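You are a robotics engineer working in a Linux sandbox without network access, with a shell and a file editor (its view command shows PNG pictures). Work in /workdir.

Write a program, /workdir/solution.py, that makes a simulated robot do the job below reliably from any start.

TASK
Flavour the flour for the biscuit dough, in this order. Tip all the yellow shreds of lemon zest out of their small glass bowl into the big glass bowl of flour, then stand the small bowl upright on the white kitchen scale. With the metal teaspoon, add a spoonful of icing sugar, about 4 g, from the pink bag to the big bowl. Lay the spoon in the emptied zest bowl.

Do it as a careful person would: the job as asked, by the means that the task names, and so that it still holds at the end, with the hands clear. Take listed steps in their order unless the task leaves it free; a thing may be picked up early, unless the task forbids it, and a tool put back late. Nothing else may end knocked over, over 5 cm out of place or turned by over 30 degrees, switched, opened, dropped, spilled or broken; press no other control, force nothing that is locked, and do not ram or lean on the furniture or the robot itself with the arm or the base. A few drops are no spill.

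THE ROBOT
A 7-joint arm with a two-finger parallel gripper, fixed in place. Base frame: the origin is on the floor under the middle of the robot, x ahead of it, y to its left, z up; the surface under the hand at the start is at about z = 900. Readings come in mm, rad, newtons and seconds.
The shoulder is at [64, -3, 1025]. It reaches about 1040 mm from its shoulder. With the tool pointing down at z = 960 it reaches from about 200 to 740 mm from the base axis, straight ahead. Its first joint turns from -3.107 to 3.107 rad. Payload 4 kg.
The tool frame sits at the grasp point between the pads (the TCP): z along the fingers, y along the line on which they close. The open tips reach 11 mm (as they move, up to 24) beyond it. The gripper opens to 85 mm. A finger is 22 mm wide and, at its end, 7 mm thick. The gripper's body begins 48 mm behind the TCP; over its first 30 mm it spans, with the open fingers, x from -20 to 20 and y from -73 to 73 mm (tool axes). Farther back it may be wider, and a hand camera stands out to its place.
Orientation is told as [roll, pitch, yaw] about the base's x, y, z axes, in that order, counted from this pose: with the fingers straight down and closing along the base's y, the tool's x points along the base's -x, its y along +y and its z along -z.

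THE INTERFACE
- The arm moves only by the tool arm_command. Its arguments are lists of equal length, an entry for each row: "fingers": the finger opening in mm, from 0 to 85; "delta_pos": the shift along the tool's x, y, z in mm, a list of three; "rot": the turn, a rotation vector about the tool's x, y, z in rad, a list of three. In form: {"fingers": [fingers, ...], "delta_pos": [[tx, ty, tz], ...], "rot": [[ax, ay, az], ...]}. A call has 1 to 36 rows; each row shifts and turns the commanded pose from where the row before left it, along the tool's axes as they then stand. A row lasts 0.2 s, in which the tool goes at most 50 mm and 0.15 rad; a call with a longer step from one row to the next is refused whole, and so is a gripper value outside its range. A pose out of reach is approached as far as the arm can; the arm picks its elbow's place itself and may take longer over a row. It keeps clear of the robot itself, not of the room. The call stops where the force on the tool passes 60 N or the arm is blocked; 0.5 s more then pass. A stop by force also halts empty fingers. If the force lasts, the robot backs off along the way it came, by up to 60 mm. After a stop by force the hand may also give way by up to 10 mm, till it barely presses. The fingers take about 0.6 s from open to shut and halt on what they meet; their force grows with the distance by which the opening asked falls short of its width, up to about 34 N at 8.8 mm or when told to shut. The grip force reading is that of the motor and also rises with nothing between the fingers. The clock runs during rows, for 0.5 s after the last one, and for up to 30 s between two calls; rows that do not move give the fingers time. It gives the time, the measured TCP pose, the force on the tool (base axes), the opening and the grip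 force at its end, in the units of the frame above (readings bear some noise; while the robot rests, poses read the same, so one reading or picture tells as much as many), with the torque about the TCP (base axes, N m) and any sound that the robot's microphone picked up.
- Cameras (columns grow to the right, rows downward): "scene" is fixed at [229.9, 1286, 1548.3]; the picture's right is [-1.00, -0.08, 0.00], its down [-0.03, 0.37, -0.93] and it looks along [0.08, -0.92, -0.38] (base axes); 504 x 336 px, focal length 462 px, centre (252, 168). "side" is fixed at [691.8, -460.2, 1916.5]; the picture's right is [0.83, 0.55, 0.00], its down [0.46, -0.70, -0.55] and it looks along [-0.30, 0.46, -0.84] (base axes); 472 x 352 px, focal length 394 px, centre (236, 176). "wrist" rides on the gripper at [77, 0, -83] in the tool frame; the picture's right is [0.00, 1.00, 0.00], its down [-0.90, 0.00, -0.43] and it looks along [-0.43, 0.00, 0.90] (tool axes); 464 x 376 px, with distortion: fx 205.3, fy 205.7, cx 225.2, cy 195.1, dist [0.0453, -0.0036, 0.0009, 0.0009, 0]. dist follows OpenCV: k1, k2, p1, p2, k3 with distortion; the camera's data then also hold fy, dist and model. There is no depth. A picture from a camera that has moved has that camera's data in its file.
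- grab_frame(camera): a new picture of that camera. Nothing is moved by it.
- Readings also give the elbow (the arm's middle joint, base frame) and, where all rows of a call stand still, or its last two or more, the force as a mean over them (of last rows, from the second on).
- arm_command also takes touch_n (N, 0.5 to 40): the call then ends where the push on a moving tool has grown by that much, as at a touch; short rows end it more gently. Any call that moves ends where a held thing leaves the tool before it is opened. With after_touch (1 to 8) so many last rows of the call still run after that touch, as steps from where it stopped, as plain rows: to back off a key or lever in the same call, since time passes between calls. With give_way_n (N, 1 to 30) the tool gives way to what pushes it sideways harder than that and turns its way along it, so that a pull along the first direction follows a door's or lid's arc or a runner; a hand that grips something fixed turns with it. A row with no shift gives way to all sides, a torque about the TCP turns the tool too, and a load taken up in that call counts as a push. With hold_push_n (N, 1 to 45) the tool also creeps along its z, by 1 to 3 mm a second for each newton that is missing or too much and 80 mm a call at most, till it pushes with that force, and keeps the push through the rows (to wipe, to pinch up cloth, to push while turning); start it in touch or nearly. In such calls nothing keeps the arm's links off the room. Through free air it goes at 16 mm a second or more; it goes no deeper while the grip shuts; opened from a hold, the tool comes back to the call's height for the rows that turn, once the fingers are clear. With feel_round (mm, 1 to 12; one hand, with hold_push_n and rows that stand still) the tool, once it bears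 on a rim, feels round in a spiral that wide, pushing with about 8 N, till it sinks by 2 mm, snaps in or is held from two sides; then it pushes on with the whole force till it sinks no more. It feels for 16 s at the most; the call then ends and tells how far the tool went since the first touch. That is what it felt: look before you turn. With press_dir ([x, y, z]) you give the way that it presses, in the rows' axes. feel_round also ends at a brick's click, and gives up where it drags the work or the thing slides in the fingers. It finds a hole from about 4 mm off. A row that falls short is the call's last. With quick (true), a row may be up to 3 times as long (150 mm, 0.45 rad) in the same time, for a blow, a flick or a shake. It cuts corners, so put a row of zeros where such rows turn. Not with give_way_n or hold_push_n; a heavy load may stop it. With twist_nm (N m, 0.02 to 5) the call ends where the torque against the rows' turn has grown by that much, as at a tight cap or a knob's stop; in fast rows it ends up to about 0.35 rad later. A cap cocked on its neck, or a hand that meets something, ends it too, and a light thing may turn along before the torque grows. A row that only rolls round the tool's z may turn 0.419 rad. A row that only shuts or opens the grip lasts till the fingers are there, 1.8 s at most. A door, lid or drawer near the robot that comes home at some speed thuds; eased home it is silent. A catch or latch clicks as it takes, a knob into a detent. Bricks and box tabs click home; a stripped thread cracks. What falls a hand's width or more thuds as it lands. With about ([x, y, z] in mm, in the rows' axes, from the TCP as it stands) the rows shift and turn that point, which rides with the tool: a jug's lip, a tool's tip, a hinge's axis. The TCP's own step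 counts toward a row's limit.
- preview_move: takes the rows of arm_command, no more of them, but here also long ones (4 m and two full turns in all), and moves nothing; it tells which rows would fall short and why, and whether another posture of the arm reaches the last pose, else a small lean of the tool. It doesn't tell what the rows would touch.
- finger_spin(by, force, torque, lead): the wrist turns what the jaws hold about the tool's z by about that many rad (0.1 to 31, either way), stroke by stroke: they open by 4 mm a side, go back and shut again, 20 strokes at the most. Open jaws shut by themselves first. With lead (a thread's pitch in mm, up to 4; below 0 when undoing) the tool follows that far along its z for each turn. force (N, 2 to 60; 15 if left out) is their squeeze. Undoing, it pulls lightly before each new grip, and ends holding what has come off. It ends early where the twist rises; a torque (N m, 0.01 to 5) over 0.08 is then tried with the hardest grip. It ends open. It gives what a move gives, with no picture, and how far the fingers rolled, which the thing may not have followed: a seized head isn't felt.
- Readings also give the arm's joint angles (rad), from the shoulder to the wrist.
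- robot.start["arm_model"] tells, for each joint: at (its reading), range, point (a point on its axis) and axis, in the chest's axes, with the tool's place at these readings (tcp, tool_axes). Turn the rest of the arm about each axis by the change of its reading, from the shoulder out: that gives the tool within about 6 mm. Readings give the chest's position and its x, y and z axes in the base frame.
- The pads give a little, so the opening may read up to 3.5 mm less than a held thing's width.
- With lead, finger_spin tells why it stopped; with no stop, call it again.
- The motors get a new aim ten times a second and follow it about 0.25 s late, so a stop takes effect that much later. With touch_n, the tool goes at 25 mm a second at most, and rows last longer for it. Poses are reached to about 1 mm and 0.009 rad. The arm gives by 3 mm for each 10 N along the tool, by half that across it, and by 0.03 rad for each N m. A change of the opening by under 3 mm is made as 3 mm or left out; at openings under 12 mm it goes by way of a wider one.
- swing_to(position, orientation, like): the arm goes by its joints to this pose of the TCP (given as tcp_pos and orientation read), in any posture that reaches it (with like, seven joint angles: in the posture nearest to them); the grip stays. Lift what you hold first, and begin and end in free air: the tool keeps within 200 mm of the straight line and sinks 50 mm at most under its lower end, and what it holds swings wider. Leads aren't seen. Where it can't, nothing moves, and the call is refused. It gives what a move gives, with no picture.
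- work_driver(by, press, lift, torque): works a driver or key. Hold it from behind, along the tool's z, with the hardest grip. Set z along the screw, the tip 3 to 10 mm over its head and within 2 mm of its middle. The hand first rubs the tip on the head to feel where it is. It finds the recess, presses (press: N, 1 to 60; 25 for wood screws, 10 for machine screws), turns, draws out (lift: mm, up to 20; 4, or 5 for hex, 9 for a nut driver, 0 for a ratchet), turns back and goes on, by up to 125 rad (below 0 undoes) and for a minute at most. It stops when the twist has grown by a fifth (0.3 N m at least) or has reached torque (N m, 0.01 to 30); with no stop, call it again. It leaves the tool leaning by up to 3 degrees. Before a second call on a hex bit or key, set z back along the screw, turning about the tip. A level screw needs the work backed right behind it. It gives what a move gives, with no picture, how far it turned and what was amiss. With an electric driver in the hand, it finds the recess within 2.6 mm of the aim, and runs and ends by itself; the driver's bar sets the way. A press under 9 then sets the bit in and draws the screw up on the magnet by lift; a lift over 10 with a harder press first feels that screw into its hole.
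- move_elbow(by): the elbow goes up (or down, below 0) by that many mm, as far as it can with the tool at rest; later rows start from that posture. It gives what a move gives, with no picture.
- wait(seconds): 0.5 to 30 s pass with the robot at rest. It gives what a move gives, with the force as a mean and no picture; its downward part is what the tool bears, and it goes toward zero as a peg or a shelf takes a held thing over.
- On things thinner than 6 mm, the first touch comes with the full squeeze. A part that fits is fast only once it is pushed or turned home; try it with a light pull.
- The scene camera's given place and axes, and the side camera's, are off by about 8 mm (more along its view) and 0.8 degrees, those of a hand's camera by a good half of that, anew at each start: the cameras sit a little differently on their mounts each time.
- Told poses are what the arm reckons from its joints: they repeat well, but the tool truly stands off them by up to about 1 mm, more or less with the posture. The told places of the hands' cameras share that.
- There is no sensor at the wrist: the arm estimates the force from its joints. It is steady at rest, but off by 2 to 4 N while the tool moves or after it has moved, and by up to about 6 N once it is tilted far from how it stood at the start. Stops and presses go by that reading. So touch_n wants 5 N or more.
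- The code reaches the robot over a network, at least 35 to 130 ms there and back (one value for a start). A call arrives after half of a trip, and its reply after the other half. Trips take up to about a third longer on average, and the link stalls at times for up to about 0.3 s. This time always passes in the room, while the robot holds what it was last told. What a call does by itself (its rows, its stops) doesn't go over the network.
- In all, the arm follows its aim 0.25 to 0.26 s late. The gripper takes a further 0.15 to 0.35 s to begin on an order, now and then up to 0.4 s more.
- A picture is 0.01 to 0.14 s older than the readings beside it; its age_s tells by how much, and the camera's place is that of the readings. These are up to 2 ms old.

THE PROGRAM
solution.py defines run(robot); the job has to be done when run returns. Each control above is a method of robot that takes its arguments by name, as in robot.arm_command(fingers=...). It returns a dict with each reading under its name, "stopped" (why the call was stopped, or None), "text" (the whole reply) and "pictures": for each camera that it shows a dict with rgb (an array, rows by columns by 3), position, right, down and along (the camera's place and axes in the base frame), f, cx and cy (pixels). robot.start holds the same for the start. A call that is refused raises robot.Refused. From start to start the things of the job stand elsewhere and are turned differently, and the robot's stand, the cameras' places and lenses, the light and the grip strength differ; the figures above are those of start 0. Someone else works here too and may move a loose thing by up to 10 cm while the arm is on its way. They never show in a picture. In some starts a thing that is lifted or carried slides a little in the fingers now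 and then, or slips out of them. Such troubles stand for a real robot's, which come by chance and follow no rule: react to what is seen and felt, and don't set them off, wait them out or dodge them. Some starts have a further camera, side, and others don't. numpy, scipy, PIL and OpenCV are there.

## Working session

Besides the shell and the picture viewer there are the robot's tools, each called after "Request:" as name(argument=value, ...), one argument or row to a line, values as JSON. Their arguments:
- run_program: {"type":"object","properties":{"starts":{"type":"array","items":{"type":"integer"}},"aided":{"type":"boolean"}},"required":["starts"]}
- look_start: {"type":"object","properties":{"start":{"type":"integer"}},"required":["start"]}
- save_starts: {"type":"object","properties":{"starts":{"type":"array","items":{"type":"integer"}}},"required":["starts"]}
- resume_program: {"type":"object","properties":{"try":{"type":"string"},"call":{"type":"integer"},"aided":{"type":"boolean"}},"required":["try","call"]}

Start 0 reads:
t: 0.0
tcp_pos: [375.6, -14.5, 1265.7]
orientation: [0.0, 0.0, 0.0]
contact_force: [0.0, 0.0, 0.0]
ft_torque: [0.0, 0.0, 0.0]
width: 85.2
gripper_force: 0.0
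joint angles: [0.929, 0.091, 1.148, 1.098, -0.091, 2.005, -2.964]
elbow: [93.1, 30.1, 1443.1]
chest position: [0.1, 0.1, 1024.8]
chest axes: [[1.0, -0.0002, 0.0], [0.0002, 1.0, 0.0], [0.0, 0.0, 1.0]]
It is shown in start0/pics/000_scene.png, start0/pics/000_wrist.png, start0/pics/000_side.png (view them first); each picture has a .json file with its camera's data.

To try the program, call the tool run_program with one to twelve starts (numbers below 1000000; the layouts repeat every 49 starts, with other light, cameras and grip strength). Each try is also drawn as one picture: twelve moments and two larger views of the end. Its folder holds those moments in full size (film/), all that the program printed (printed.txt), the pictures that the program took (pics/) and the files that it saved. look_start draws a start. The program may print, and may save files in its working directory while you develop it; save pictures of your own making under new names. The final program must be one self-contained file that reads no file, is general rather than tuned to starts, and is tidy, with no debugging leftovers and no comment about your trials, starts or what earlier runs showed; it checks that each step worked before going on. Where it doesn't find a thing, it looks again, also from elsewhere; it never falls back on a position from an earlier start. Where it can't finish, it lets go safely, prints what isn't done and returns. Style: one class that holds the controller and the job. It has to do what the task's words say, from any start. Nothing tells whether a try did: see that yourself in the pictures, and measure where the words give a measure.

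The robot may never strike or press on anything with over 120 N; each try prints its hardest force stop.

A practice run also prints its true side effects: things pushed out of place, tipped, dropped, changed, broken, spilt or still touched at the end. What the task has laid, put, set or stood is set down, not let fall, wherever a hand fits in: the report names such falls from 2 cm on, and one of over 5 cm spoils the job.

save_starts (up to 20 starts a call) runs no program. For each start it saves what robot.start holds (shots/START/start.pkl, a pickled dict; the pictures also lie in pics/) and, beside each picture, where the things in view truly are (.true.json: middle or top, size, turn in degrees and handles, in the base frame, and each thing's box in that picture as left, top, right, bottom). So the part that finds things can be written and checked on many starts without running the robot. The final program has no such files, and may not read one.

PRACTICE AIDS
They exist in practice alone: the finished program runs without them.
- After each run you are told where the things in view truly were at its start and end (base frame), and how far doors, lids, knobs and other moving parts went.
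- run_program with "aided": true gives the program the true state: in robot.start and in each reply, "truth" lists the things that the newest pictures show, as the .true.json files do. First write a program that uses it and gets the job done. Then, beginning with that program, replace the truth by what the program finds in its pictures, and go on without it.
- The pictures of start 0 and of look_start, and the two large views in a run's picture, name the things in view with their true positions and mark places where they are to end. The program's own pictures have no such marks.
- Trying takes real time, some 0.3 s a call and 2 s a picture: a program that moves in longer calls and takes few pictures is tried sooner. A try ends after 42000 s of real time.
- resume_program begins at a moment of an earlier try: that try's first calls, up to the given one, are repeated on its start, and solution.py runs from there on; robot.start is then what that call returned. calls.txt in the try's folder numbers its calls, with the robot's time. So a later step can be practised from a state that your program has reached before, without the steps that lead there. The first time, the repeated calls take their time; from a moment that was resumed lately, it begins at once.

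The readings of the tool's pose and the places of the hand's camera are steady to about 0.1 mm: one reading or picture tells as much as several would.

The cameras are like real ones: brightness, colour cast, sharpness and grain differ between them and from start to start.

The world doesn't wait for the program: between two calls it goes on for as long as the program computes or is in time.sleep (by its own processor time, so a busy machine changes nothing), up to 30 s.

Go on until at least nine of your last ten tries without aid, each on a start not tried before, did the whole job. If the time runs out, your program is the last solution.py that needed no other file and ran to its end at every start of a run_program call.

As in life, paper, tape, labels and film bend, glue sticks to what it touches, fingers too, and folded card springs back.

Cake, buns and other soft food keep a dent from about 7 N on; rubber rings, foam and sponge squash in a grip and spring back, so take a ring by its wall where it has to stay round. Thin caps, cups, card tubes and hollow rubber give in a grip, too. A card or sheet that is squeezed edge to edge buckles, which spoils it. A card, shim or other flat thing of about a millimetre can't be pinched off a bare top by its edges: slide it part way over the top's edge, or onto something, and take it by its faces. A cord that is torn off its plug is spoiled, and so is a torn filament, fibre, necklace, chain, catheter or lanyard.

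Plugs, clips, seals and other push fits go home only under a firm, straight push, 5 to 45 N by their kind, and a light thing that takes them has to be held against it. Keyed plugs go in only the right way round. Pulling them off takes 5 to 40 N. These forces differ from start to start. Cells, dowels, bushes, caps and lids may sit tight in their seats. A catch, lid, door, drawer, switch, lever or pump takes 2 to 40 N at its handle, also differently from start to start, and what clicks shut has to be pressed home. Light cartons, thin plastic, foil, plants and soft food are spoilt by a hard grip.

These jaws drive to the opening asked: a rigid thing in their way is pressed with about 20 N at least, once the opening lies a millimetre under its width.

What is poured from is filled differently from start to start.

```bash
cd /workdir; ls -laR . | head -50; cat start0/pics/*.json; nproc; free -g; python3 -c "import numpy, scipy, cv2, PIL; print(numpy.__version__, scipy.__version__, cv2.__version__, PIL.__version__)"; pip list 2>/dev/null
```

```text
.:
total 16
drwxr-xr-x  4 agent agent 4096 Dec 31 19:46 .
drwxr-xr-x 22 root  root  4096 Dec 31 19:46 ..
drwxr-xr-x  2 agent agent 4096 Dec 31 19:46 pics
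drwxr-xr-x  3 agent agent 4096 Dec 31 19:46 start0

./pics:
total 8
drwxr-xr-x 2 agent agent 4096 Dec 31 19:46 .
drwxr-xr-x 4 agent agent 4096 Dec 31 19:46 ..

./start0:
total 12
drwxr-xr-x 3 agent agent 4096 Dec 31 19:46 .
drwxr-xr-x 4 agent agent 4096 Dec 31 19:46 ..
drwxr-xr-x 2 agent agent 4096 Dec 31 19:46 pics

./start0/pics:
total 824
drwxr-xr-x 2 agent agent   4096 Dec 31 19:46 .
drwxr-xr-x 3 agent agent   4096 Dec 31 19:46 ..
-rw-r--r-- 1 agent agent    197 Jan  1  1970 000_scene.json
-rw-r--r-- 1 agent agent 275412 Jan  1  1970 000_scene.png
-rw-r--r-- 1 agent agent    195 Jan  1  1970 000_side.json
-rw-r--r-- 1 agent agent 267053 Jan  1  1970 000_side.png
-rw-r--r-- 1 agent agent    270 Jan  1  1970 000_wrist.json
-rw-r--r-- 1 agent agent 273991 Jan  1  1970 000_wrist.png
{"position": [229.9, 1286.0, 1548.3], "right": [-0.9967, -0.0815, 0.0], "down": [-0.0306, 0.3738, -0.927], "along": [0.0756, -0.9239, -0.3751], "f": 461.6, "cx": 252.0, "cy": 168.0, "age_s": 0.132}{"position": [691.8, -460.2, 1916.5], "right": [0.835, 0.5503, 0.0], "down": [0.4609, -0.6994, -0.5462], "along": [-0.3005, 0.4561, -0.8377], "f": 393.6, "cx": 236.0, "cy": 176.0, "age_s": 0.116}{"position": [299.2, -14.7, 1349.2], "right": [-0.0012, 1.0, 0.0009], "down": [0.9021, 0.0007, 0.4315], "along": [0.4315, 0.0013, -0.9021], "f": 205.3, "cx": 225.2, "cy": 195.1, "fy": 205.7, "dist": [0.0453, -0.0036, 0.0009, 0.0009, 0], "model": "radial", "age_s": 0.11}2
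               total        used        free      shared  buff/cache   available
Mem:               3           0           3           0           0           3
Swap:              0           0           0
2.3.5 1.16.1 4.12.0 12.3.0
```

View /workdir/start0/pics/000_scene.png

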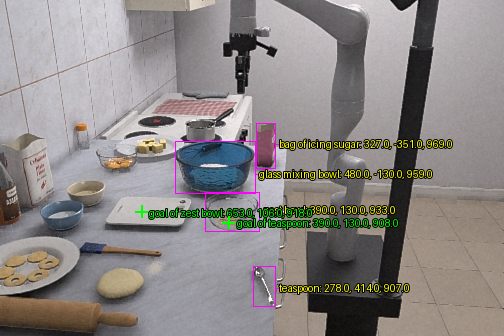

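View /workdir/start0/pics/000_wrist.png

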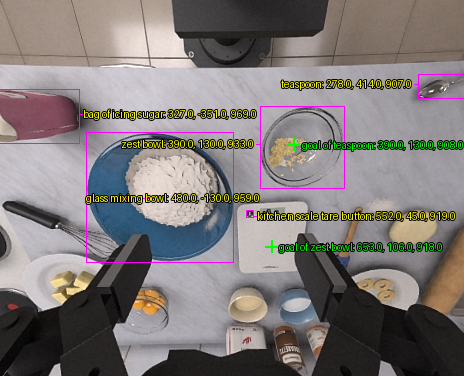

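View /workdir/start0/pics/000_side.png

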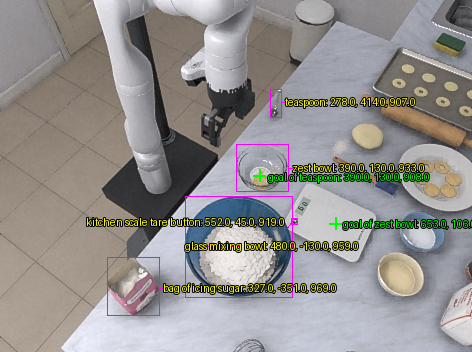

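Request:
save_starts(
  starts=[0,1,2,3,4,5,6,7,8,9,10,11,12,13,14,15,16,17,18,19],
)

```text
shots/0: start.pkl, pics/000_scene.true.json, pics/000_wrist.true.json, pics/000_side.true.json
shots/1: start.pkl, pics/000_scene.true.json, pics/000_wrist.true.json, pics/000_side.true.json
shots/2: start.pkl, pics/000_scene.true.json, pics/000_wrist.true.json, pics/000_side.true.json
shots/3: start.pkl, pics/000_scene.true.json, pics/000_wrist.true.json, pics/000_side.true.json
shots/4: start.pkl, pics/000_scene.true.json, pics/000_wrist.true.json, pics/000_side.true.json
shots/5: start.pkl, pics/000_scene.true.json, pics/000_wrist.true.json, pics/000_side.true.json
shots/6: start.pkl, pics/000_scene.true.json, pics/000_wrist.true.json, pics/000_side.true.json
shots/7: start.pkl, pics/000_scene.true.json, pics/000_wrist.true.json, pics/000_side.true.json
shots/8: start.pkl, pics/000_scene.true.json, pics/000_wrist.true.json, pics/000_side.true.json
shots/9: start.pkl, pics/000_scene.true.json, pics/000_wrist.true.json, pics/000_side.true.json
shots/10: start.pkl, pics/000_scene.true.json, pics/000_wrist.true.json, pics/000_side.true.json
shots/11: start.pkl, pics/000_scene.true.json, pics/000_wrist.true.json, pics/000_side.true.json
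shots/12: start.pkl, pics/000_scene.true.json, pics/000_wrist.true.json, pics/000_side.true.json
shots/13: start.pkl, pics/000_scene.true.json, pics/000_wrist.true.json, pics/000_side.true.json
shots/14: start.pkl, pics/000_scene.true.json, pics/000_wrist.true.json, pics/000_side.true.json
shots/15: start.pkl, pics/000_scene.true.json, pics/000_wrist.true.json, pics/000_side.true.json
shots/16: start.pkl, pics/000_scene.true.json, pics/000_wrist.true.json, pics/000_side.true.json
shots/17: start.pkl, pics/000_scene.true.json, pics/000_wrist.true.json, pics/000_side.true.json
shots/18: start.pkl, pics/000_scene.true.json, pics/000_wrist.true.json, pics/000_side.true.json
shots/19: start.pkl, pics/000_scene.true.json, pics/000_wrist.true.json, pics/000_side.true.json
```

Request:
save_starts(
  starts=[20,21,22,23,24,25,26,27,28,29,30,31,32,33,34,35,36,37,38,39],
)

```text
shots/20: start.pkl, pics/000_scene.true.json, pics/000_wrist.true.json, pics/000_side.true.json
shots/21: start.pkl, pics/000_scene.true.json, pics/000_wrist.true.json, pics/000_side.true.json
shots/22: start.pkl, pics/000_scene.true.json, pics/000_wrist.true.json, pics/000_side.true.json
shots/23: start.pkl, pics/000_scene.true.json, pics/000_wrist.true.json, pics/000_side.true.json
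shots/24: start.pkl, pics/000_scene.true.json, pics/000_wrist.true.json, pics/000_side.true.json
shots/25: start.pkl, pics/000_scene.true.json, pics/000_wrist.true.json, pics/000_side.true.json
shots/26: start.pkl, pics/000_scene.true.json, pics/000_wrist.true.json, pics/000_side.true.json
shots/27: start.pkl, pics/000_scene.true.json, pics/000_wrist.true.json, pics/000_side.true.json
shots/28: start.pkl, pics/000_scene.true.json, pics/000_wrist.true.json, pics/000_side.true.json
shots/29: start.pkl, pics/000_scene.true.json, pics/000_wrist.true.json, pics/000_side.true.json
shots/30: start.pkl, pics/000_scene.true.json, pics/000_wrist.true.json, pics/000_side.true.json
shots/31: start.pkl, pics/000_scene.true.json, pics/000_wrist.true.json, pics/000_side.true.json
shots/32: start.pkl, pics/000_scene.true.json, pics/000_wrist.true.json, pics/000_side.true.json
shots/33: start.pkl, pics/000_scene.true.json, pics/000_wrist.true.json, pics/000_side.true.json
shots/34: start.pkl, pics/000_scene.true.json, pics/000_wrist.true.json, pics/000_side.true.json
shots/35: start.pkl, pics/000_scene.true.json, pics/000_wrist.true.json, pics/000_side.true.json
shots/36: start.pkl, pics/000_scene.true.json, pics/000_wrist.true.json, pics/000_side.true.json
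shots/37: start.pkl, pics/000_scene.true.json, pics/000_wrist.true.json, pics/000_side.true.json
shots/38: start.pkl, pics/000_scene.true.json, pics/000_wrist.true.json, pics/000_side.true.json
shots/39: start.pkl, pics/000_scene.true.json, pics/000_wrist.true.json, pics/000_side.true.json
```

```bash
cd /workdir; ls shots/0 shots/0/pics; cat shots/0/pics/*.true.json; python3 -c "
import pickle
d=pickle.load(open('shots/0/start.pkl','rb'))
for k,v in d.items():
    if k!='pictures': print(k, v)
    else:
        for c,p in v.items(): print(c, {a:(b if a!='rgb' else b.shape) for a,b in p.items()})
"
```

```text
shots/0:
pics
start.pkl

shots/0/pics:
000_scene.json
000_scene.png
000_scene.true.json
000_side.json
000_side.png
000_side.true.json
000_wrist.json
000_wrist.png
000_wrist.true.json
{"time_s": 0.0, "things": [{"name": "zest bowl", "centre": [390.0, 130.0, 933.0], "size": [150.0, 150.0, 65.0], "yaw": -90.0, "tilt": 0, "foot_top_z": [900.0, 965.0], "box": [205, 192, 259, 231]}, {"name": "glass mixing bowl", "centre": [480.0, -130.0, 959.0], "size": [261.0, 261.0, 118.0], "yaw": -90.0, "tilt": 0, "foot_top_z": [900.0, 1018.0], "box": [175, 141, 255, 193]}, {"name": "kitchen scale pan", "top": [653.0, 106.0, 918.0], "size": [146.0, 140.0], "yaw": -87.0}, {"name": "teaspoon", "centre": [278.0, 414.0, 907.0], "size": [140.0, 29.0, 14.0], "yaw": -70.0, "tilt": 0, "foot_top_z": [900.0, 914.0], "handles": [[271.0, 432.0, 907.0]], "box": [253, 266, 275, 306]}, {"name": "bag of icing sugar", "centre": [327.0, -351.0, 969.0], "size": [91.0, 64.0, 138.0], "yaw": -96.0, "tilt": 0, "foot_top_z": [900.0, 1038.0], "box": [256, 123, 275, 168]}, {"name": "kitchen scale tare button", "centre": [552.0, 45.0, 919.0], "handles": [[552.0, 45.0, 921.0]], "moves": "slides", "axis": [0.0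, 0.0, -1.0], "now": -0.0, "shut_open": [0.0, 2.0]}]}{"time_s": 0.0, "things": [{"name": "zest bowl", "centre": [390.0, 130.0, 933.0], "size": [150.0, 150.0, 65.0], "yaw": -90.0, "tilt": 0, "foot_top_z": [900.0, 965.0], "box": [236, 144, 288, 191]}, {"name": "glass mixing bowl", "centre": [480.0, -130.0, 959.0], "size": [261.0, 261.0, 118.0], "yaw": -90.0, "tilt": 0, "foot_top_z": [900.0, 1018.0], "box": [185, 196, 292, 297]}, {"name": "kitchen scale pan", "top": [653.0, 106.0, 918.0], "size": [146.0, 140.0], "yaw": -87.0}, {"name": "teaspoon", "centre": [278.0, 414.0, 907.0], "size": [140.0, 29.0, 14.0], "yaw": -70.0, "tilt": 0, "foot_top_z": [900.0, 914.0], "handles": [[271.0, 432.0, 907.0]], "box": [270, 89, 281, 117]}, {"name": "bag of icing sugar", "centre": [327.0, -351.0, 969.0], "size": [91.0, 64.0, 138.0], "yaw": -96.0, "tilt": 0, "foot_top_z": [900.0, 1038.0], "box": [107, 257, 159, 315]}, {"name": "kitchen scale tare button", "centre": [552.0, 45.0, 919.0], "handles": [[552.0, 45.0, 921.0]], "moves": "slides", "axis": [0.0, 0.0, -1.0], "now": -0.0, "shut_open": [0.0, 2.0], "box": [291, 218, 297, 224]}]}{"time_s": 0.0, "things": [{"name": "zest bowl", "centre": [390.0, 130.0, 933.0], "size": [150.0, 150.0, 65.0], "yaw": -90.0, "tilt": 0, "foot_top_z": [900.0, 965.0], "box": [260, 106, 344, 188]}, {"name": "glass mixing bowl", "centre": [480.0, -130.0, 959.0], "size": [261.0, 261.0, 118.0], "yaw": -90.0, "tilt": 0, "foot_top_z": [900.0, 1018.0], "box": [86, 132, 233, 262]}, {"name": "kitchen scale pan", "top": [653.0, 106.0, 918.0], "size": [146.0, 140.0], "yaw": -87.0}, {"name": "teaspoon", "centre": [278.0, 414.0, 907.0], "size": [140.0, 29.0, 14.0], "yaw": -70.0, "tilt": 0, "foot_top_z": [900.0, 914.0], "handles": [[271.0, 432.0, 907.0]], "box": [418, 74, 470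, 98]}, {"name": "bag of icing sugar", "centre": [327.0, -351.0, 969.0], "size": [91.0, 64.0, 138.0], "yaw": -96.0, "tilt": 0, "foot_top_z": [900.0, 1038.0], "box": [-18, 89, 79, 143]}, {"name": "kitchen scale tare button", "centre": [552.0, 45.0, 919.0], "handles": [[552.0, 45.0, 921.0]], "moves": "slides", "axis": [0.0, 0.0, -1.0], "now": -0.0, "shut_open": [0.0, 2.0], "box": [246, 210, 253, 217]}]}stopped None
text t: 0.0
tcp_pos: [375.6, -14.5, 1265.7]
orientation: [0.0, 0.0, 0.0]
contact_force: [0.0, 0.0, 0.0]
ft_torque: [0.0, 0.0, 0.0]
width: 85.2
gripper_force: 0.0
joint angles: [0.929, 0.091, 1.148, 1.098, -0.091, 2.005, -2.964]
elbow: [93.1, 30.1, 1443.1]
chest position: [0.1, 0.1, 1024.8]
chest axes: [[1.0, -0.0002, 0.0], [0.0002, 1.0, 0.0], [0.0, 0.0, 1.0]]
t 0.0
tcp_pos [375.6, -14.5, 1265.7]
orientation [0.0, 0.0, 0.0]
contact_force [0.0, 0.0, 0.0]
ft_torque [0.0, 0.0, 0.0]
width 85.2
gripper_force 0.0
joint angles [0.929, 0.091, 1.148, 1.098, -0.091, 2.005, -2.964]
elbow [93.1, 30.1, 1443.1]
chest position [0.1, 0.1, 1024.8]
chest axes [[1.0, -0.0002, 0.0], [0.0002, 1.0, 0.0], [0.0, 0.0, 1.0]]
scene {'position': array([ 229.9, 1286. , 1548.3]), 'right': array([-0.9967, -0.0815,  0.    ]), 'down': array([-0.0306,  0.3738, -0.927 ]), 'along': array([ 0.0756, -0.9239, -0.3751]), 'f': 461.6, 'cx': 252.0, 'cy': 168.0, 'age_s': 0.132, 'rgb': (336, 504, 3)}
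wrist {'position': array([ 299.2,  -14.7, 1349.2]), 'right': array([-1.2e-03,  1.0e+00,  9.0e-04]), 'down': array([9.021e-01, 7.000e-04, 4.315e-01]), 'along': array([ 0.4315,  0.0013, -0.9021]), 'f': 205.3, 'cx': 225.2, 'cy': 195.1, 'fy': 205.7, 'dist': array([ 0.0453, -0.0036,  0.0009,  0.0009,  0.    ]), 'model': 'radial', 'age_s': 0.11, 'rgb': (376, 464, 3)}
side {'position': array([ 691.8, -460.2, 1916.5]), 'right': array([0.835 , 0.5503, 0.    ]), 'down': array([ 0.4609, -0.6994, -0.5462]), 'along': array([-0.3005,  0.4561, -0.8377]), 'f': 393.6, 'cx': 236.0, 'cy': 176.0, 'age_s': 0.116, 'rgb': (352, 472, 3)}
arm_model {'at': [0.92904, 0.09023, 1.14755, 1.09746, -0.09146, 2.00503, -2.96322], 'range': [[-3.05433, 3.05433], [-2.19911, 2.19911], [-3.05433, 3.05433], [0.03491, 2.53073], [-3.05433, 3.05433], [-2.04204, 2.04204], [-3.05433, 3.05433]], 'point': [[60.0, 0.0, -128.4], [64.3, -3.2, 0.0], [80.8, 8.2, 209.5], [93.5, 29.5, 418.5], [280.9, 2.1, 505.8], [375.5, -14.8, 550.4], [375.6, -14.5, 382.9]], 'axis': [[0.0, 0.0, 1.0], [-0.801, 0.5986, 0.0], [-0.0539, -0.0722, -0.9959], [0.2146, 0.9732, -0.0822], [-0.8926, 0.1612, -0.4211], [0.1775, 0.9841, 0.0006], [-0.0006, -0.0005, 1.0]], 'slides': [False, False, False, False, False, False, False], 'tcp': [375.7, -14.4, 240.9], 'tool_axes': [[-1.0, 0.0001, -0.0006], [0.0001, 1.0, 0.0005], [0.0006, 0.0005, -1.0]]}
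```

Request:
save_starts(
  starts=[40,41,42,43,44,45,46,47,48,49,50,51,52,53,54,55,56,57,58,59],
)

```text
shots/40: start.pkl, pics/000_scene.true.json, pics/000_wrist.true.json, pics/000_side.true.json
shots/41: start.pkl, pics/000_scene.true.json, pics/000_wrist.true.json, pics/000_side.true.json
shots/42: start.pkl, pics/000_scene.true.json, pics/000_wrist.true.json, pics/000_side.true.json
shots/43: start.pkl, pics/000_scene.true.json, pics/000_wrist.true.json, pics/000_side.true.json
shots/44: start.pkl, pics/000_scene.true.json, pics/000_wrist.true.json, pics/000_side.true.json
shots/45: start.pkl, pics/000_scene.true.json, pics/000_wrist.true.json, pics/000_side.true.json
shots/46: start.pkl, pics/000_scene.true.json, pics/000_wrist.true.json, pics/000_side.true.json
shots/47: start.pkl, pics/000_scene.true.json, pics/000_wrist.true.json, pics/000_side.true.json
shots/48: start.pkl, pics/000_scene.true.json, pics/000_wrist.true.json, pics/000_side.true.json
shots/49: start.pkl, pics/000_scene.true.json, pics/000_wrist.true.json, pics/000_side.true.json
shots/50: start.pkl, pics/000_scene.true.json, pics/000_wrist.true.json, pics/000_side.true.json
shots/51: start.pkl, pics/000_scene.true.json, pics/000_wrist.true.json, pics/000_side.true.json
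shots/52: start.pkl, pics/000_scene.true.json, pics/000_wrist.true.json, pics/000_side.true.json
shots/53: start.pkl, pics/000_scene.true.json, pics/000_wrist.true.json, pics/000_side.true.json
shots/54: start.pkl, pics/000_scene.true.json, pics/000_wrist.true.json, pics/000_side.true.json
shots/55: start.pkl, pics/000_scene.true.json, pics/000_wrist.true.json, pics/000_side.true.json
shots/56: start.pkl, pics/000_scene.true.json, pics/000_wrist.true.json, pics/000_side.true.json
shots/57: start.pkl, pics/000_scene.true.json, pics/000_wrist.true.json, pics/000_side.true.json
shots/58: start.pkl, pics/000_scene.true.json, pics/000_wrist.true.json, pics/000_side.true.json
shots/59: start.pkl, pics/000_scene.true.json, pics/000_wrist.true.json, pics/000_side.true.json
```

```bash
cd /workdir; cat > tab.py <<'E'
import json,pickle,glob,sys
for s in range(60):
    try: d=pickle.load(open(f'shots/{s}/start.pkl','rb'))
    except: continue
    T={}
    for f in glob.glob(f'shots/{s}/pics/*.true.json'):
        for t in json.load(open(f))['things']: T[t['name']]=t
    o=f"{s:2d} {len(d['pictures'])} tcp{[int(x) for x in d['tcp_pos']]} "
    for n,k in [('zest bowl','Z'),('glass mixing bowl','B'),('kitchen scale pan','S'),('teaspoon','T'),('bag of icing sugar','G')]:
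        t=T.get(n)
        if t: o+=f"{k}{[int(x) for x in t.get('centre',t.get('top'))]}{[int(x) for x in t['size']]}{int(t['yaw'])} ".replace(' ','')+' '
    print(o)
E
python3 tab.py
```

```text
 0 3 tcp[375, -14, 1265] Z[390,130,933][150,150,65]-90 B[480,-130,959][261,261,118]-90 S[653,106,918][146,140]-87 T[278,414,907][140,29,14]-70 G[327,-351,969][91,64,138]-96 
 1 3 tcp[372, 48, 1265] Z[440,130,933][150,150,65]-90 B[530,-130,959][261,261,118]-90 S[703,106,918][146,140]-87 T[434,360,907][140,29,14]-109 G[455,-329,969][91,64,138]-28 
 2 3 tcp[334, -170, 1265] Z[453,198,933][150,150,65]4 B[409,-48,959][261,261,118]-89 S[703,156,918][146,140]-87 T[381,382,907][140,29,14]54 G[405,-289,969][91,64,138]-94 
 3 3 tcp[373, -40, 1265] Z[361,156,933][150,150,65]-58 B[363,-105,959][261,261,118]-177 S[653,106,918][146,140]-87 T[380,417,907][140,29,14]-110 G[336,-311,969][91,64,138]-80 
 4 3 tcp[332, 176, 1265] Z[490,130,933][150,150,65]-90 B[580,-130,959][261,261,118]-90 S[753,106,918][146,140]-87 T[457,255,907][140,29,14]-165 G[500,-352,969][91,64,138]-44 
 5 3 tcp[375, -24, 1265] Z[364,97,933][150,150,65]-85 B[530,-130,959][261,261,118]-90 S[703,106,918][146,140]-87 T[468,357,907][140,29,14]119 G[396,-325,969][91,64,138]-82 
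 6 3 tcp[266, -266, 1265] Z[394,86,933][150,150,65]-133 B[530,-180,959][261,261,118]-90 S[703,56,918][146,140]-87 T[418,377,907][140,29,14]-53 G[382,-398,969][91,64,138]-150 
 7 3 tcp[359, 113, 1265] Z[488,226,933][150,150,65]-39 B[580,-130,959][261,261,118]-90 S[753,106,918][146,140]-87 T[487,472,907][140,29,14]-118 G[404,-352,969][91,64,138]146 
 8 3 tcp[305, 219, 1265] Z[433,209,933][150,150,65]-142 B[580,-180,959][261,261,118]-90 S[753,56,918][146,140]-87 T[459,410,907][140,29,14]-109 G[483,-374,969][91,64,138]83 
 9 3 tcp[315, 202, 1265] Z[335,331,933][150,150,65]5 B[480,-130,959][261,261,118]-90 S[653,106,918][146,140]-87 T[308,505,907][140,29,14]-139 G[287,-325,969][91,64,138]-71 
10 3 tcp[368, -75, 1265] Z[405,106,933][150,150,65]87 B[480,-130,959][261,261,118]-90 S[653,106,918][146,140]-87 T[454,457,907][140,29,14]-7 G[309,-350,969][91,64,138]-50 
11 3 tcp[359, -113, 1265] Z[393,128,933][150,150,65]-134 B[530,-180,959][261,261,118]-90 S[703,56,918][146,140]-87 T[430,313,907][140,29,14]134 G[420,-388,969][91,64,138]156 
12 3 tcp[369, -71, 1265] Z[440,80,933][150,150,65]-90 B[530,-180,959][261,261,118]-90 S[703,56,918][146,140]-87 T[401,391,907][140,29,14]86 G[470,-410,969][91,64,138]-90 
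13 3 tcp[295, 232, 1265] Z[399,180,933][150,150,65]-137 B[480,-130,959][261,261,118]-90 S[653,106,918][146,140]-87 T[456,368,907][140,29,14]116 G[404,-341,969][91,64,138]-130 
14 3 tcp[321, -195, 1266] Z[389,57,933][150,150,65]80 B[530,-180,959][261,261,118]-90 S[703,56,918][146,140]-87 T[528,263,907][140,29,14]125 G[399,-408,969][91,64,138]150 
15 3 tcp[349, -140, 1265] Z[346,145,933][150,150,65]-99 B[480,-130,959][261,261,118]-90 S[653,106,918][146,140]-87 T[392,320,907][140,29,14]-138 G[429,-320,969][91,64,138]166 
16 3 tcp[346, -148, 1265] Z[424,156,933][150,150,65]95 B[580,-80,959][261,261,118]-90 S[753,156,918][146,140]-87 T[452,398,907][140,29,14]90 G[434,-285,969][91,64,138]32 
17 3 tcp[277, -253, 1265] Z[468,92,933][150,150,65]-91 B[530,-130,959][261,261,118]-90 S[703,106,918][146,140]-87 T[411,299,907][140,29,14]58 G[414,-354,969][91,64,138]82 
18 3 tcp[372, -56, 1265] Z[380,154,933][150,150,65]-64 B[530,-130,959][261,261,118]-90 S[703,106,918][146,140]-87 T[424,330,907][140,29,14]47 G[400,-340,969][91,64,138]142 
19 3 tcp[365, 89, 1265] Z[333,157,933][150,150,65]178 B[480,-80,959][261,261,118]-90 S[653,156,918][146,140]-87 T[451,461,907][140,29,14]122 G[308,-286,969][91,64,138]4 
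20 3 tcp[375, 16, 1265] Z[440,130,933][150,150,65]-90 B[530,-130,959][261,261,118]-90 S[703,106,918][146,140]-87 T[472,529,907][140,29,14]-171 G[440,-342,969][91,64,138]17 
21 3 tcp[270, 261, 1265] Z[389,229,933][150,150,65]55 B[530,-80,959][261,261,118]-90 S[703,156,918][146,140]-87 T[444,491,907][140,29,14]-170 G[355,-282,969][91,64,138]155 
22 3 tcp[345, 148, 1265] Z[421,269,933][150,150,65]102 B[530,-80,959][261,261,118]-90 S[703,156,918][146,140]-87 T[421,422,907][140,29,14]-160 G[388,-275,969][91,64,138]-172 
23 3 tcp[355, -123, 1265] Z[440,130,933][150,150,65]-90 B[530,-130,959][261,261,118]-90 S[703,106,918][146,140]-87 T[382,497,907][140,29,14]-150 G[390,-340,969][91,64,138]-165 
24 3 tcp[339, -163, 1264] Z[449,164,933][150,150,65]-16 B[530,-80,959][261,261,118]-90 S[703,156,918][146,140]-87 T[316,236,907][140,29,14]85 G[483,-288,969][91,64,138]-105 
25 3 tcp[329, -181, 1265] Z[373,103,933][150,150,65]-174 B[480,-130,959][261,261,118]-90 S[653,106,918][146,140]-87 T[401,497,907][140,29,14]-108 G[389,-359,969][91,64,138]-109 
26 3 tcp[359, -111, 1265] Z[322,157,933][150,150,65]-92 B[480,-130,959][261,261,118]-90 S[653,106,918][146,140]-87 T[384,365,907][140,29,14]-101 G[416,-335,969][91,64,138]118 
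27 3 tcp[304, 220, 1265] Z[417,158,933][150,150,65]84 B[580,-80,959][261,261,118]-90 S[753,156,918][146,140]-87 T[406,331,907][140,29,14]-30 G[438,-292,969][91,64,138]105 
28 3 tcp[306, 218, 1265] Z[330,105,933][150,150,65]3 B[480,-130,959][261,261,118]-90 S[653,106,918][146,140]-87 T[388,428,907][140,29,14]20 G[403,-337,969][91,64,138]-172 
29 3 tcp[337, -168, 1265] Z[440,130,933][150,150,65]-90 B[530,-130,959][261,261,118]-90 S[703,106,918][146,140]-87 T[445,382,907][140,29,14]-134 G[478,-339,969][91,64,138]122 
30 3 tcp[315, 205, 1265] Z[382,298,933][150,150,65]-81 B[530,-80,959][261,261,118]-90 S[703,156,918][146,140]-87 T[383,524,907][140,29,14]68 G[406,-297,969][91,64,138]89 
31 3 tcp[372, 51, 1265] Z[447,216,933][150,150,65]-84 B[530,-130,959][261,261,118]-90 S[703,106,918][146,140]-87 T[410,410,907][140,29,14]74 G[377,-355,969][91,64,138]159 
32 3 tcp[358, 114, 1265] Z[476,48,933][150,150,65]-179 B[580,-180,959][261,261,118]-90 S[753,56,918][146,140]-87 T[481,404,907][140,29,14]-79 G[506,-390,969][91,64,138]72 
33 3 tcp[363, 97, 1265] Z[359,135,933][150,150,65]-179 B[530,-130,959][261,261,118]-90 S[703,106,918][146,140]-87 T[519,332,907][140,29,14]-125 G[453,-315,969][91,64,138]-169 
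34 3 tcp[365, 85, 1265] Z[345,195,933][150,150,65]-107 B[480,-130,959][261,261,118]-90 S[653,106,918][146,140]-87 T[380,411,907][140,29,14]40 G[321,-317,969][91,64,138]7 
35 3 tcp[309, 212, 1266] Z[402,113,933][150,150,65]2 B[480,-130,959][261,261,118]-90 S[653,106,918][146,140]-87 T[383,407,907][140,29,14]-154 G[327,-329,969][91,64,138]158 
36 3 tcp[372, -52, 1265] Z[454,63,933][150,150,65]-167 B[580,-180,959][261,261,118]-90 S[753,56,918][146,140]-87 T[410,327,907][140,29,14]104 G[384,-393,969][91,64,138]-113 
37 3 tcp[347, -144, 1265] Z[390,80,933][150,150,65]-90 B[480,-180,959][261,261,118]-90 S[653,56,918][146,140]-87 T[347,369,907][140,29,14]94 G[293,-279,969][91,64,138]85 
38 3 tcp[372, 56, 1265] Z[361,95,933][150,150,65]91 B[480,-130,959][261,261,118]-90 S[653,106,918][146,140]-87 T[388,427,907][140,29,14]-160 G[283,-178,969][91,64,138]109 
39 3 tcp[376, -19, 1265] Z[390,80,933][150,150,65]-90 B[480,-180,959][261,261,118]-90 S[653,56,918][146,140]-87 T[482,349,907][140,29,14]-75 G[335,-379,969][91,64,138]-95 
40 3 tcp[339, -161, 1265] Z[383,160,933][150,150,65]147 B[480,-130,959][261,261,118]-90 S[653,106,918][146,140]-87 T[316,456,907][140,29,14]-80 G[321,-336,969][91,64,138]-139 
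41 3 tcp[319, -199, 1265] Z[440,130,933][150,150,65]-90 B[530,-130,959][261,261,118]-90 S[703,106,918][146,140]-87 T[466,431,907][140,29,14]119 G[345,-313,969][91,64,138]-2 
42 3 tcp[373, 49, 1265] Z[441,219,933][150,150,65]-72 B[530,-130,959][261,261,118]-90 S[703,106,918][146,140]-87 T[385,409,907][140,29,14]19 G[442,-345,969][91,64,138]-101 
43 3 tcp[317, 201, 1266] Z[440,80,933][150,150,65]-90 B[530,-180,959][261,261,118]-90 S[703,56,918][146,140]-87 T[416,434,907][140,29,14]42 G[481,-366,969][91,64,138]-166 
44 3 tcp[367, 82, 1265] Z[411,108,933][150,150,65]-92 B[530,-130,959][261,261,118]-90 S[703,106,918][146,140]-87 T[385,477,907][140,29,14]-171 G[347,-345,969][91,64,138]-150 
45 3 tcp[338, -163, 1265] Z[373,188,933][150,150,65]167 B[419,-94,959][261,261,118]2 S[703,106,918][146,140]-87 T[441,457,907][140,29,14]-128 G[352,-328,969][91,64,138]44 
46 3 tcp[281, 250, 1264] Z[411,96,933][150,150,65]-173 B[480,-130,959][261,261,118]-90 S[653,106,918][146,140]-87 T[297,443,907][140,29,14]-84 G[401,-337,969][91,64,138]-162 
47 3 tcp[244, 286, 1265] Z[397,164,933][150,150,65]81 B[480,-80,959][261,261,118]-90 S[653,156,918][146,140]-87 T[306,412,907][140,29,14]-127 G[344,-295,969][91,64,138]-46 
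48 3 tcp[335, 171, 1265] Z[440,180,933][150,150,65]-90 B[530,-80,959][261,261,118]-90 S[703,156,918][146,140]-87 T[518,379,907][140,29,14]-125 G[397,-290,969][91,64,138]31 
49 3 tcp[365, -91, 1265] Z[390,130,933][150,150,65]-90 B[480,-130,959][261,261,118]-90 S[653,106,918][146,140]-87 T[278,414,907][140,29,14]-70 G[327,-351,969][91,64,138]-96 
50 3 tcp[362, 101, 1264] Z[440,130,933][150,150,65]-90 B[530,-130,959][261,261,118]-90 S[703,106,918][146,140]-87 T[434,360,907][140,29,14]-109 G[455,-329,969][91,64,138]-28 
51 3 tcp[313, -207, 1265] Z[453,198,933][150,150,65]4 B[409,-48,959][261,261,118]-89 S[703,156,918][146,140]-87 T[381,382,907][140,29,14]54 G[405,-289,969][91,64,138]-94 
52 3 tcp[360, -108, 1266] Z[361,156,933][150,150,65]-58 B[363,-105,959][261,261,118]-177 S[653,106,918][146,140]-87 T[380,417,907][140,29,14]-110 G[336,-311,969][91,64,138]-80 
53 3 tcp[279, -251, 1265] Z[490,130,933][150,150,65]-90 B[580,-130,959][261,261,118]-90 S[753,106,918][146,140]-87 T[457,255,907][140,29,14]-165 G[500,-352,969][91,64,138]-44 
54 3 tcp[319, -198, 1264] Z[364,97,933][150,150,65]-85 B[530,-130,959][261,261,118]-90 S[703,106,918][146,140]-87 T[468,357,907][140,29,14]119 G[396,-325,969][91,64,138]-82 
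55 3 tcp[292, -237, 1265] Z[394,86,933][150,150,65]-133 B[530,-180,959][261,261,118]-90 S[703,56,918][146,140]-87 T[418,377,907][140,29,14]-53 G[382,-398,969][91,64,138]-150 
56 3 tcp[371, -55, 1265] Z[488,226,933][150,150,65]-39 B[580,-130,959][261,261,118]-90 S[753,106,918][146,140]-87 T[487,472,907][140,29,14]-118 G[404,-352,969][91,64,138]147 
57 3 tcp[359, 109, 1265] Z[433,209,933][150,150,65]-142 B[580,-180,959][261,261,118]-90 S[753,56,918][146,140]-87 T[459,410,907][140,29,14]-109 G[483,-374,969][91,64,138]83 
58 3 tcp[346, 147, 1265] Z[335,331,933][150,150,65]5 B[480,-130,959][261,261,118]-90 S[653,106,918][146,140]-87 T[308,505,907][140,29,14]-139 G[287,-325,969][91,64,138]-71 
59 3 tcp[361, -101, 1265] Z[405,106,933][150,150,65]87 B[480,-130,959][261,261,118]-90 S[653,106,918][146,140]-87 T[454,457,907][140,29,14]-7 G[309,-350,969][91,64,138]-50 
```

```bash
cd /workdir; mkdir -p v; cat > mont.py <<'E'
import pickle,sys,cv2,numpy as np
def mont(ims,cols,out,scale=1):
    h=max(i.shape[0] for i in ims); w=max(i.shape[1] for i in ims)
    rows=(len(ims)+cols-1)//cols
    M=np.zeros((rows*h,cols*w,3),np.uint8)
    for k,i in enumerate(ims):
        M[k//cols*h:k//cols*h+i.shape[0],k%cols*w:k%cols*w+i.shape[1]]=i
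    if scale!=1: M=cv2.resize(M,None,fx=scale,fy=scale,interpolation=cv2.INTER_CUBIC)
    cv2.imwrite(out,M[...,::-1])
if __name__=='__main__':
    cam=sys.argv[1]; ss=[int(x) for x in sys.argv[3:]]
    ims=[]
    for s in ss:
        d=pickle.load(open(f'shots/{s}/start.pkl','rb'))
        i=d['pictures'][cam]['rgb'].copy()
        cv2.putText(i,str(s),(5,20),0,0.7,(255,255,0),2)
        ims.append(i)
    mont(ims,int(sys.argv[2]),'v/m.png')
E
python3 mont.py wrist 4 0 1 2 3 4 5 6 7 8 9 10 11; cp v/m.png v/m1.png; python3 mont.py scene 3 0 1 2 3 4 5 ; cp v/m.png v/m2.png;  python3 mont.py side 3 0 1 2 3 4 5 ; cp v/m.png v/m3.png
```

```text
(no output)
```

View /workdir/v/m1.png

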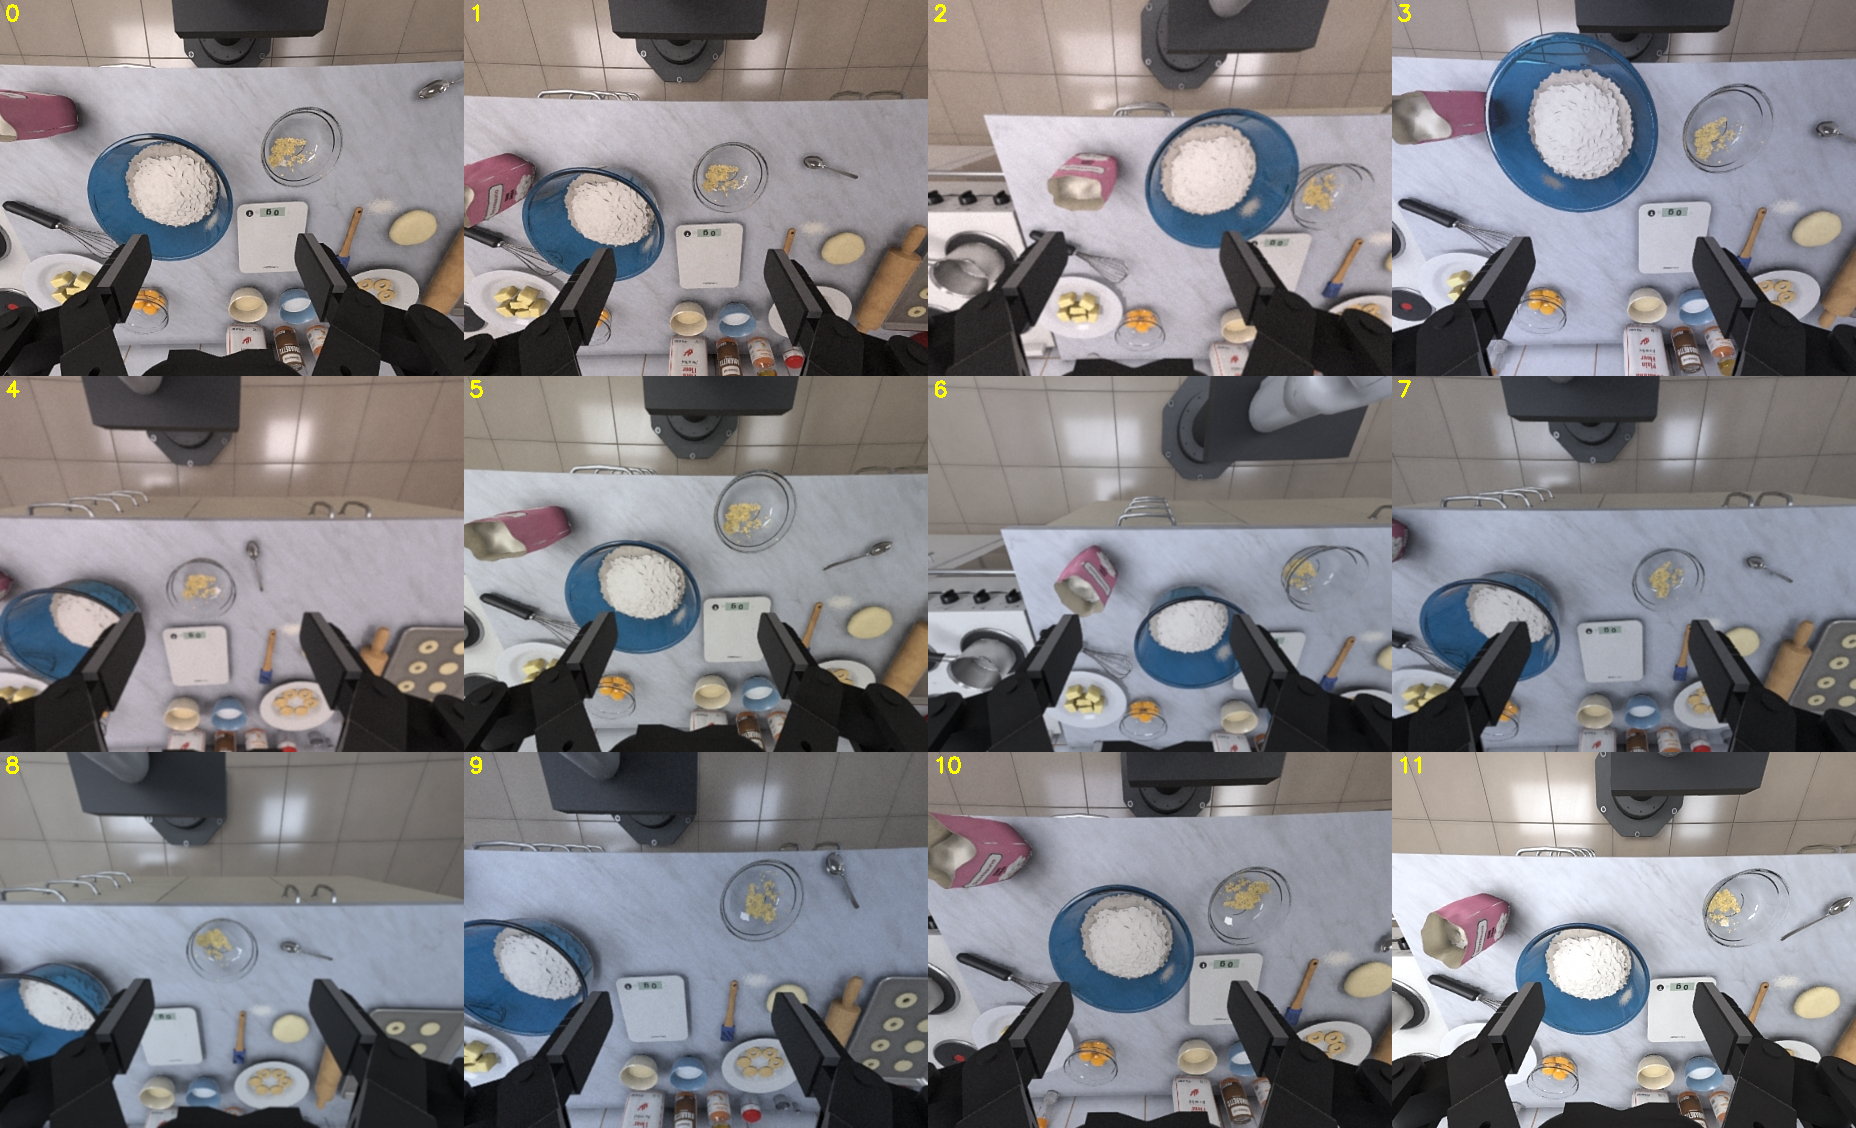

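View /workdir/v/m2.png

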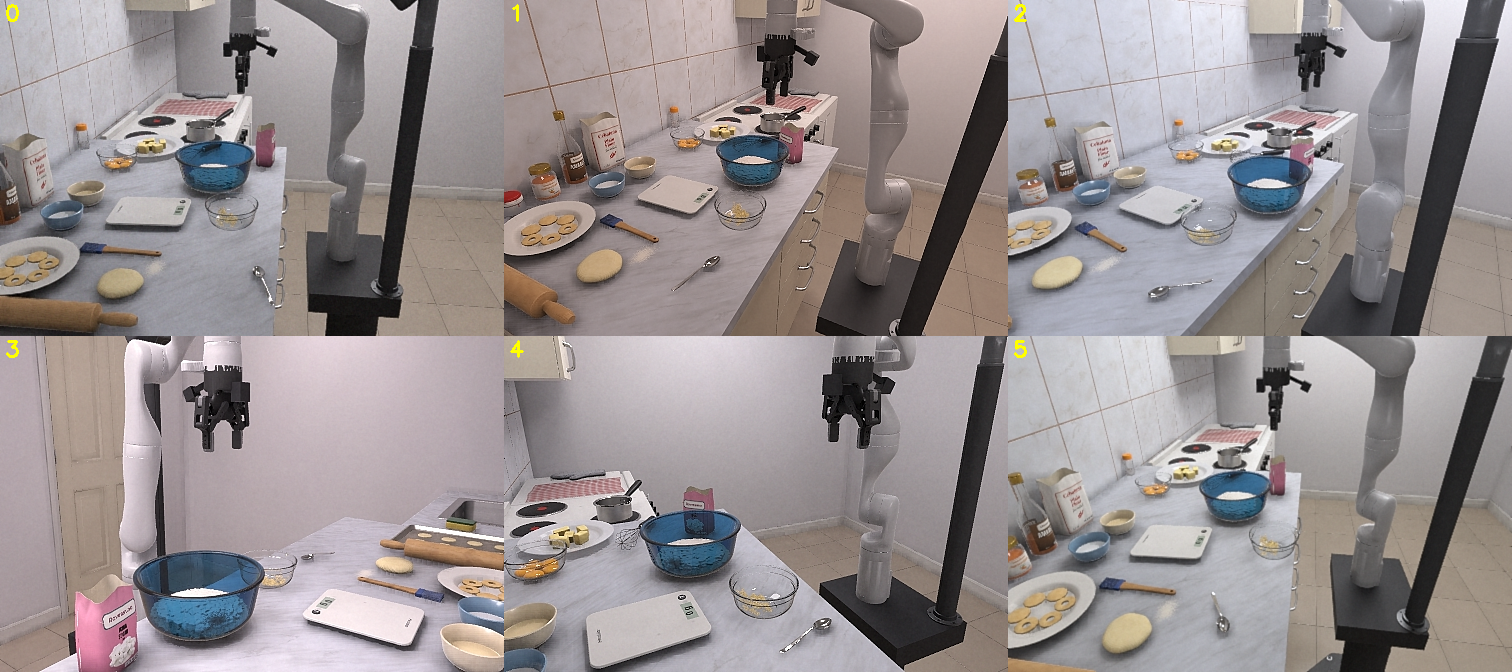

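View /workdir/v/m3.png

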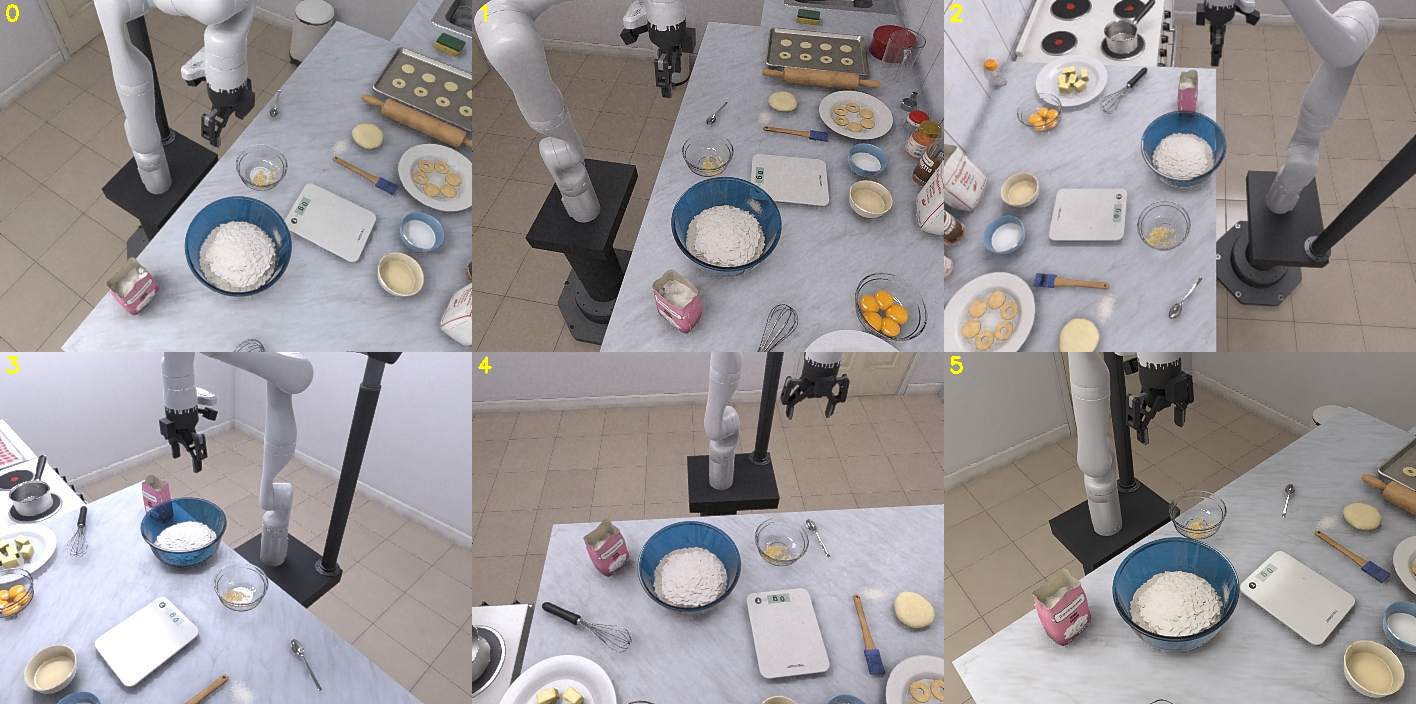

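```bash
cd /workdir; cat > z.py <<'E'
import pickle,cv2,json,numpy as np
from mont import mont
ims=[]
for s,c,b in [(3,'scene',(160,0,280,130)),(4,'scene',(300,0,420,130)),(0,'scene',(190,0,310,130)),(1,'scene',(220,0,340,130)),(4,'side',(280,0,400,130)),(5,'side',(160,0,280,130))]:
    d=pickle.load(open(f'shots/{s}/start.pkl','rb'))
    ims.append(d['pictures'][c]['rgb'][b[1]:b[3],b[0]:b[2]])
mont(ims,3,'v/m1.png',4)
ims=[]
for s in range(49):
    d=pickle.load(open(f'shots/{s}/start.pkl','rb'))
    for t in json.load(open(f'shots/{s}/pics/000_side.true.json'))['things']:
        if t['name'].startswith('bag') and 'box' in t:
            b=t['box']; cx,cy=(b[0]+b[2])//2,(b[1]+b[3])//2
            im=cv2.getRectSubPix(d['pictures']['side']['rgb'],(80,80),(cx,cy))
            ims.append(im)
mont(ims,8,'v/m2.png',2.5)
E
python3 z.py
```

```text
(no output)
```

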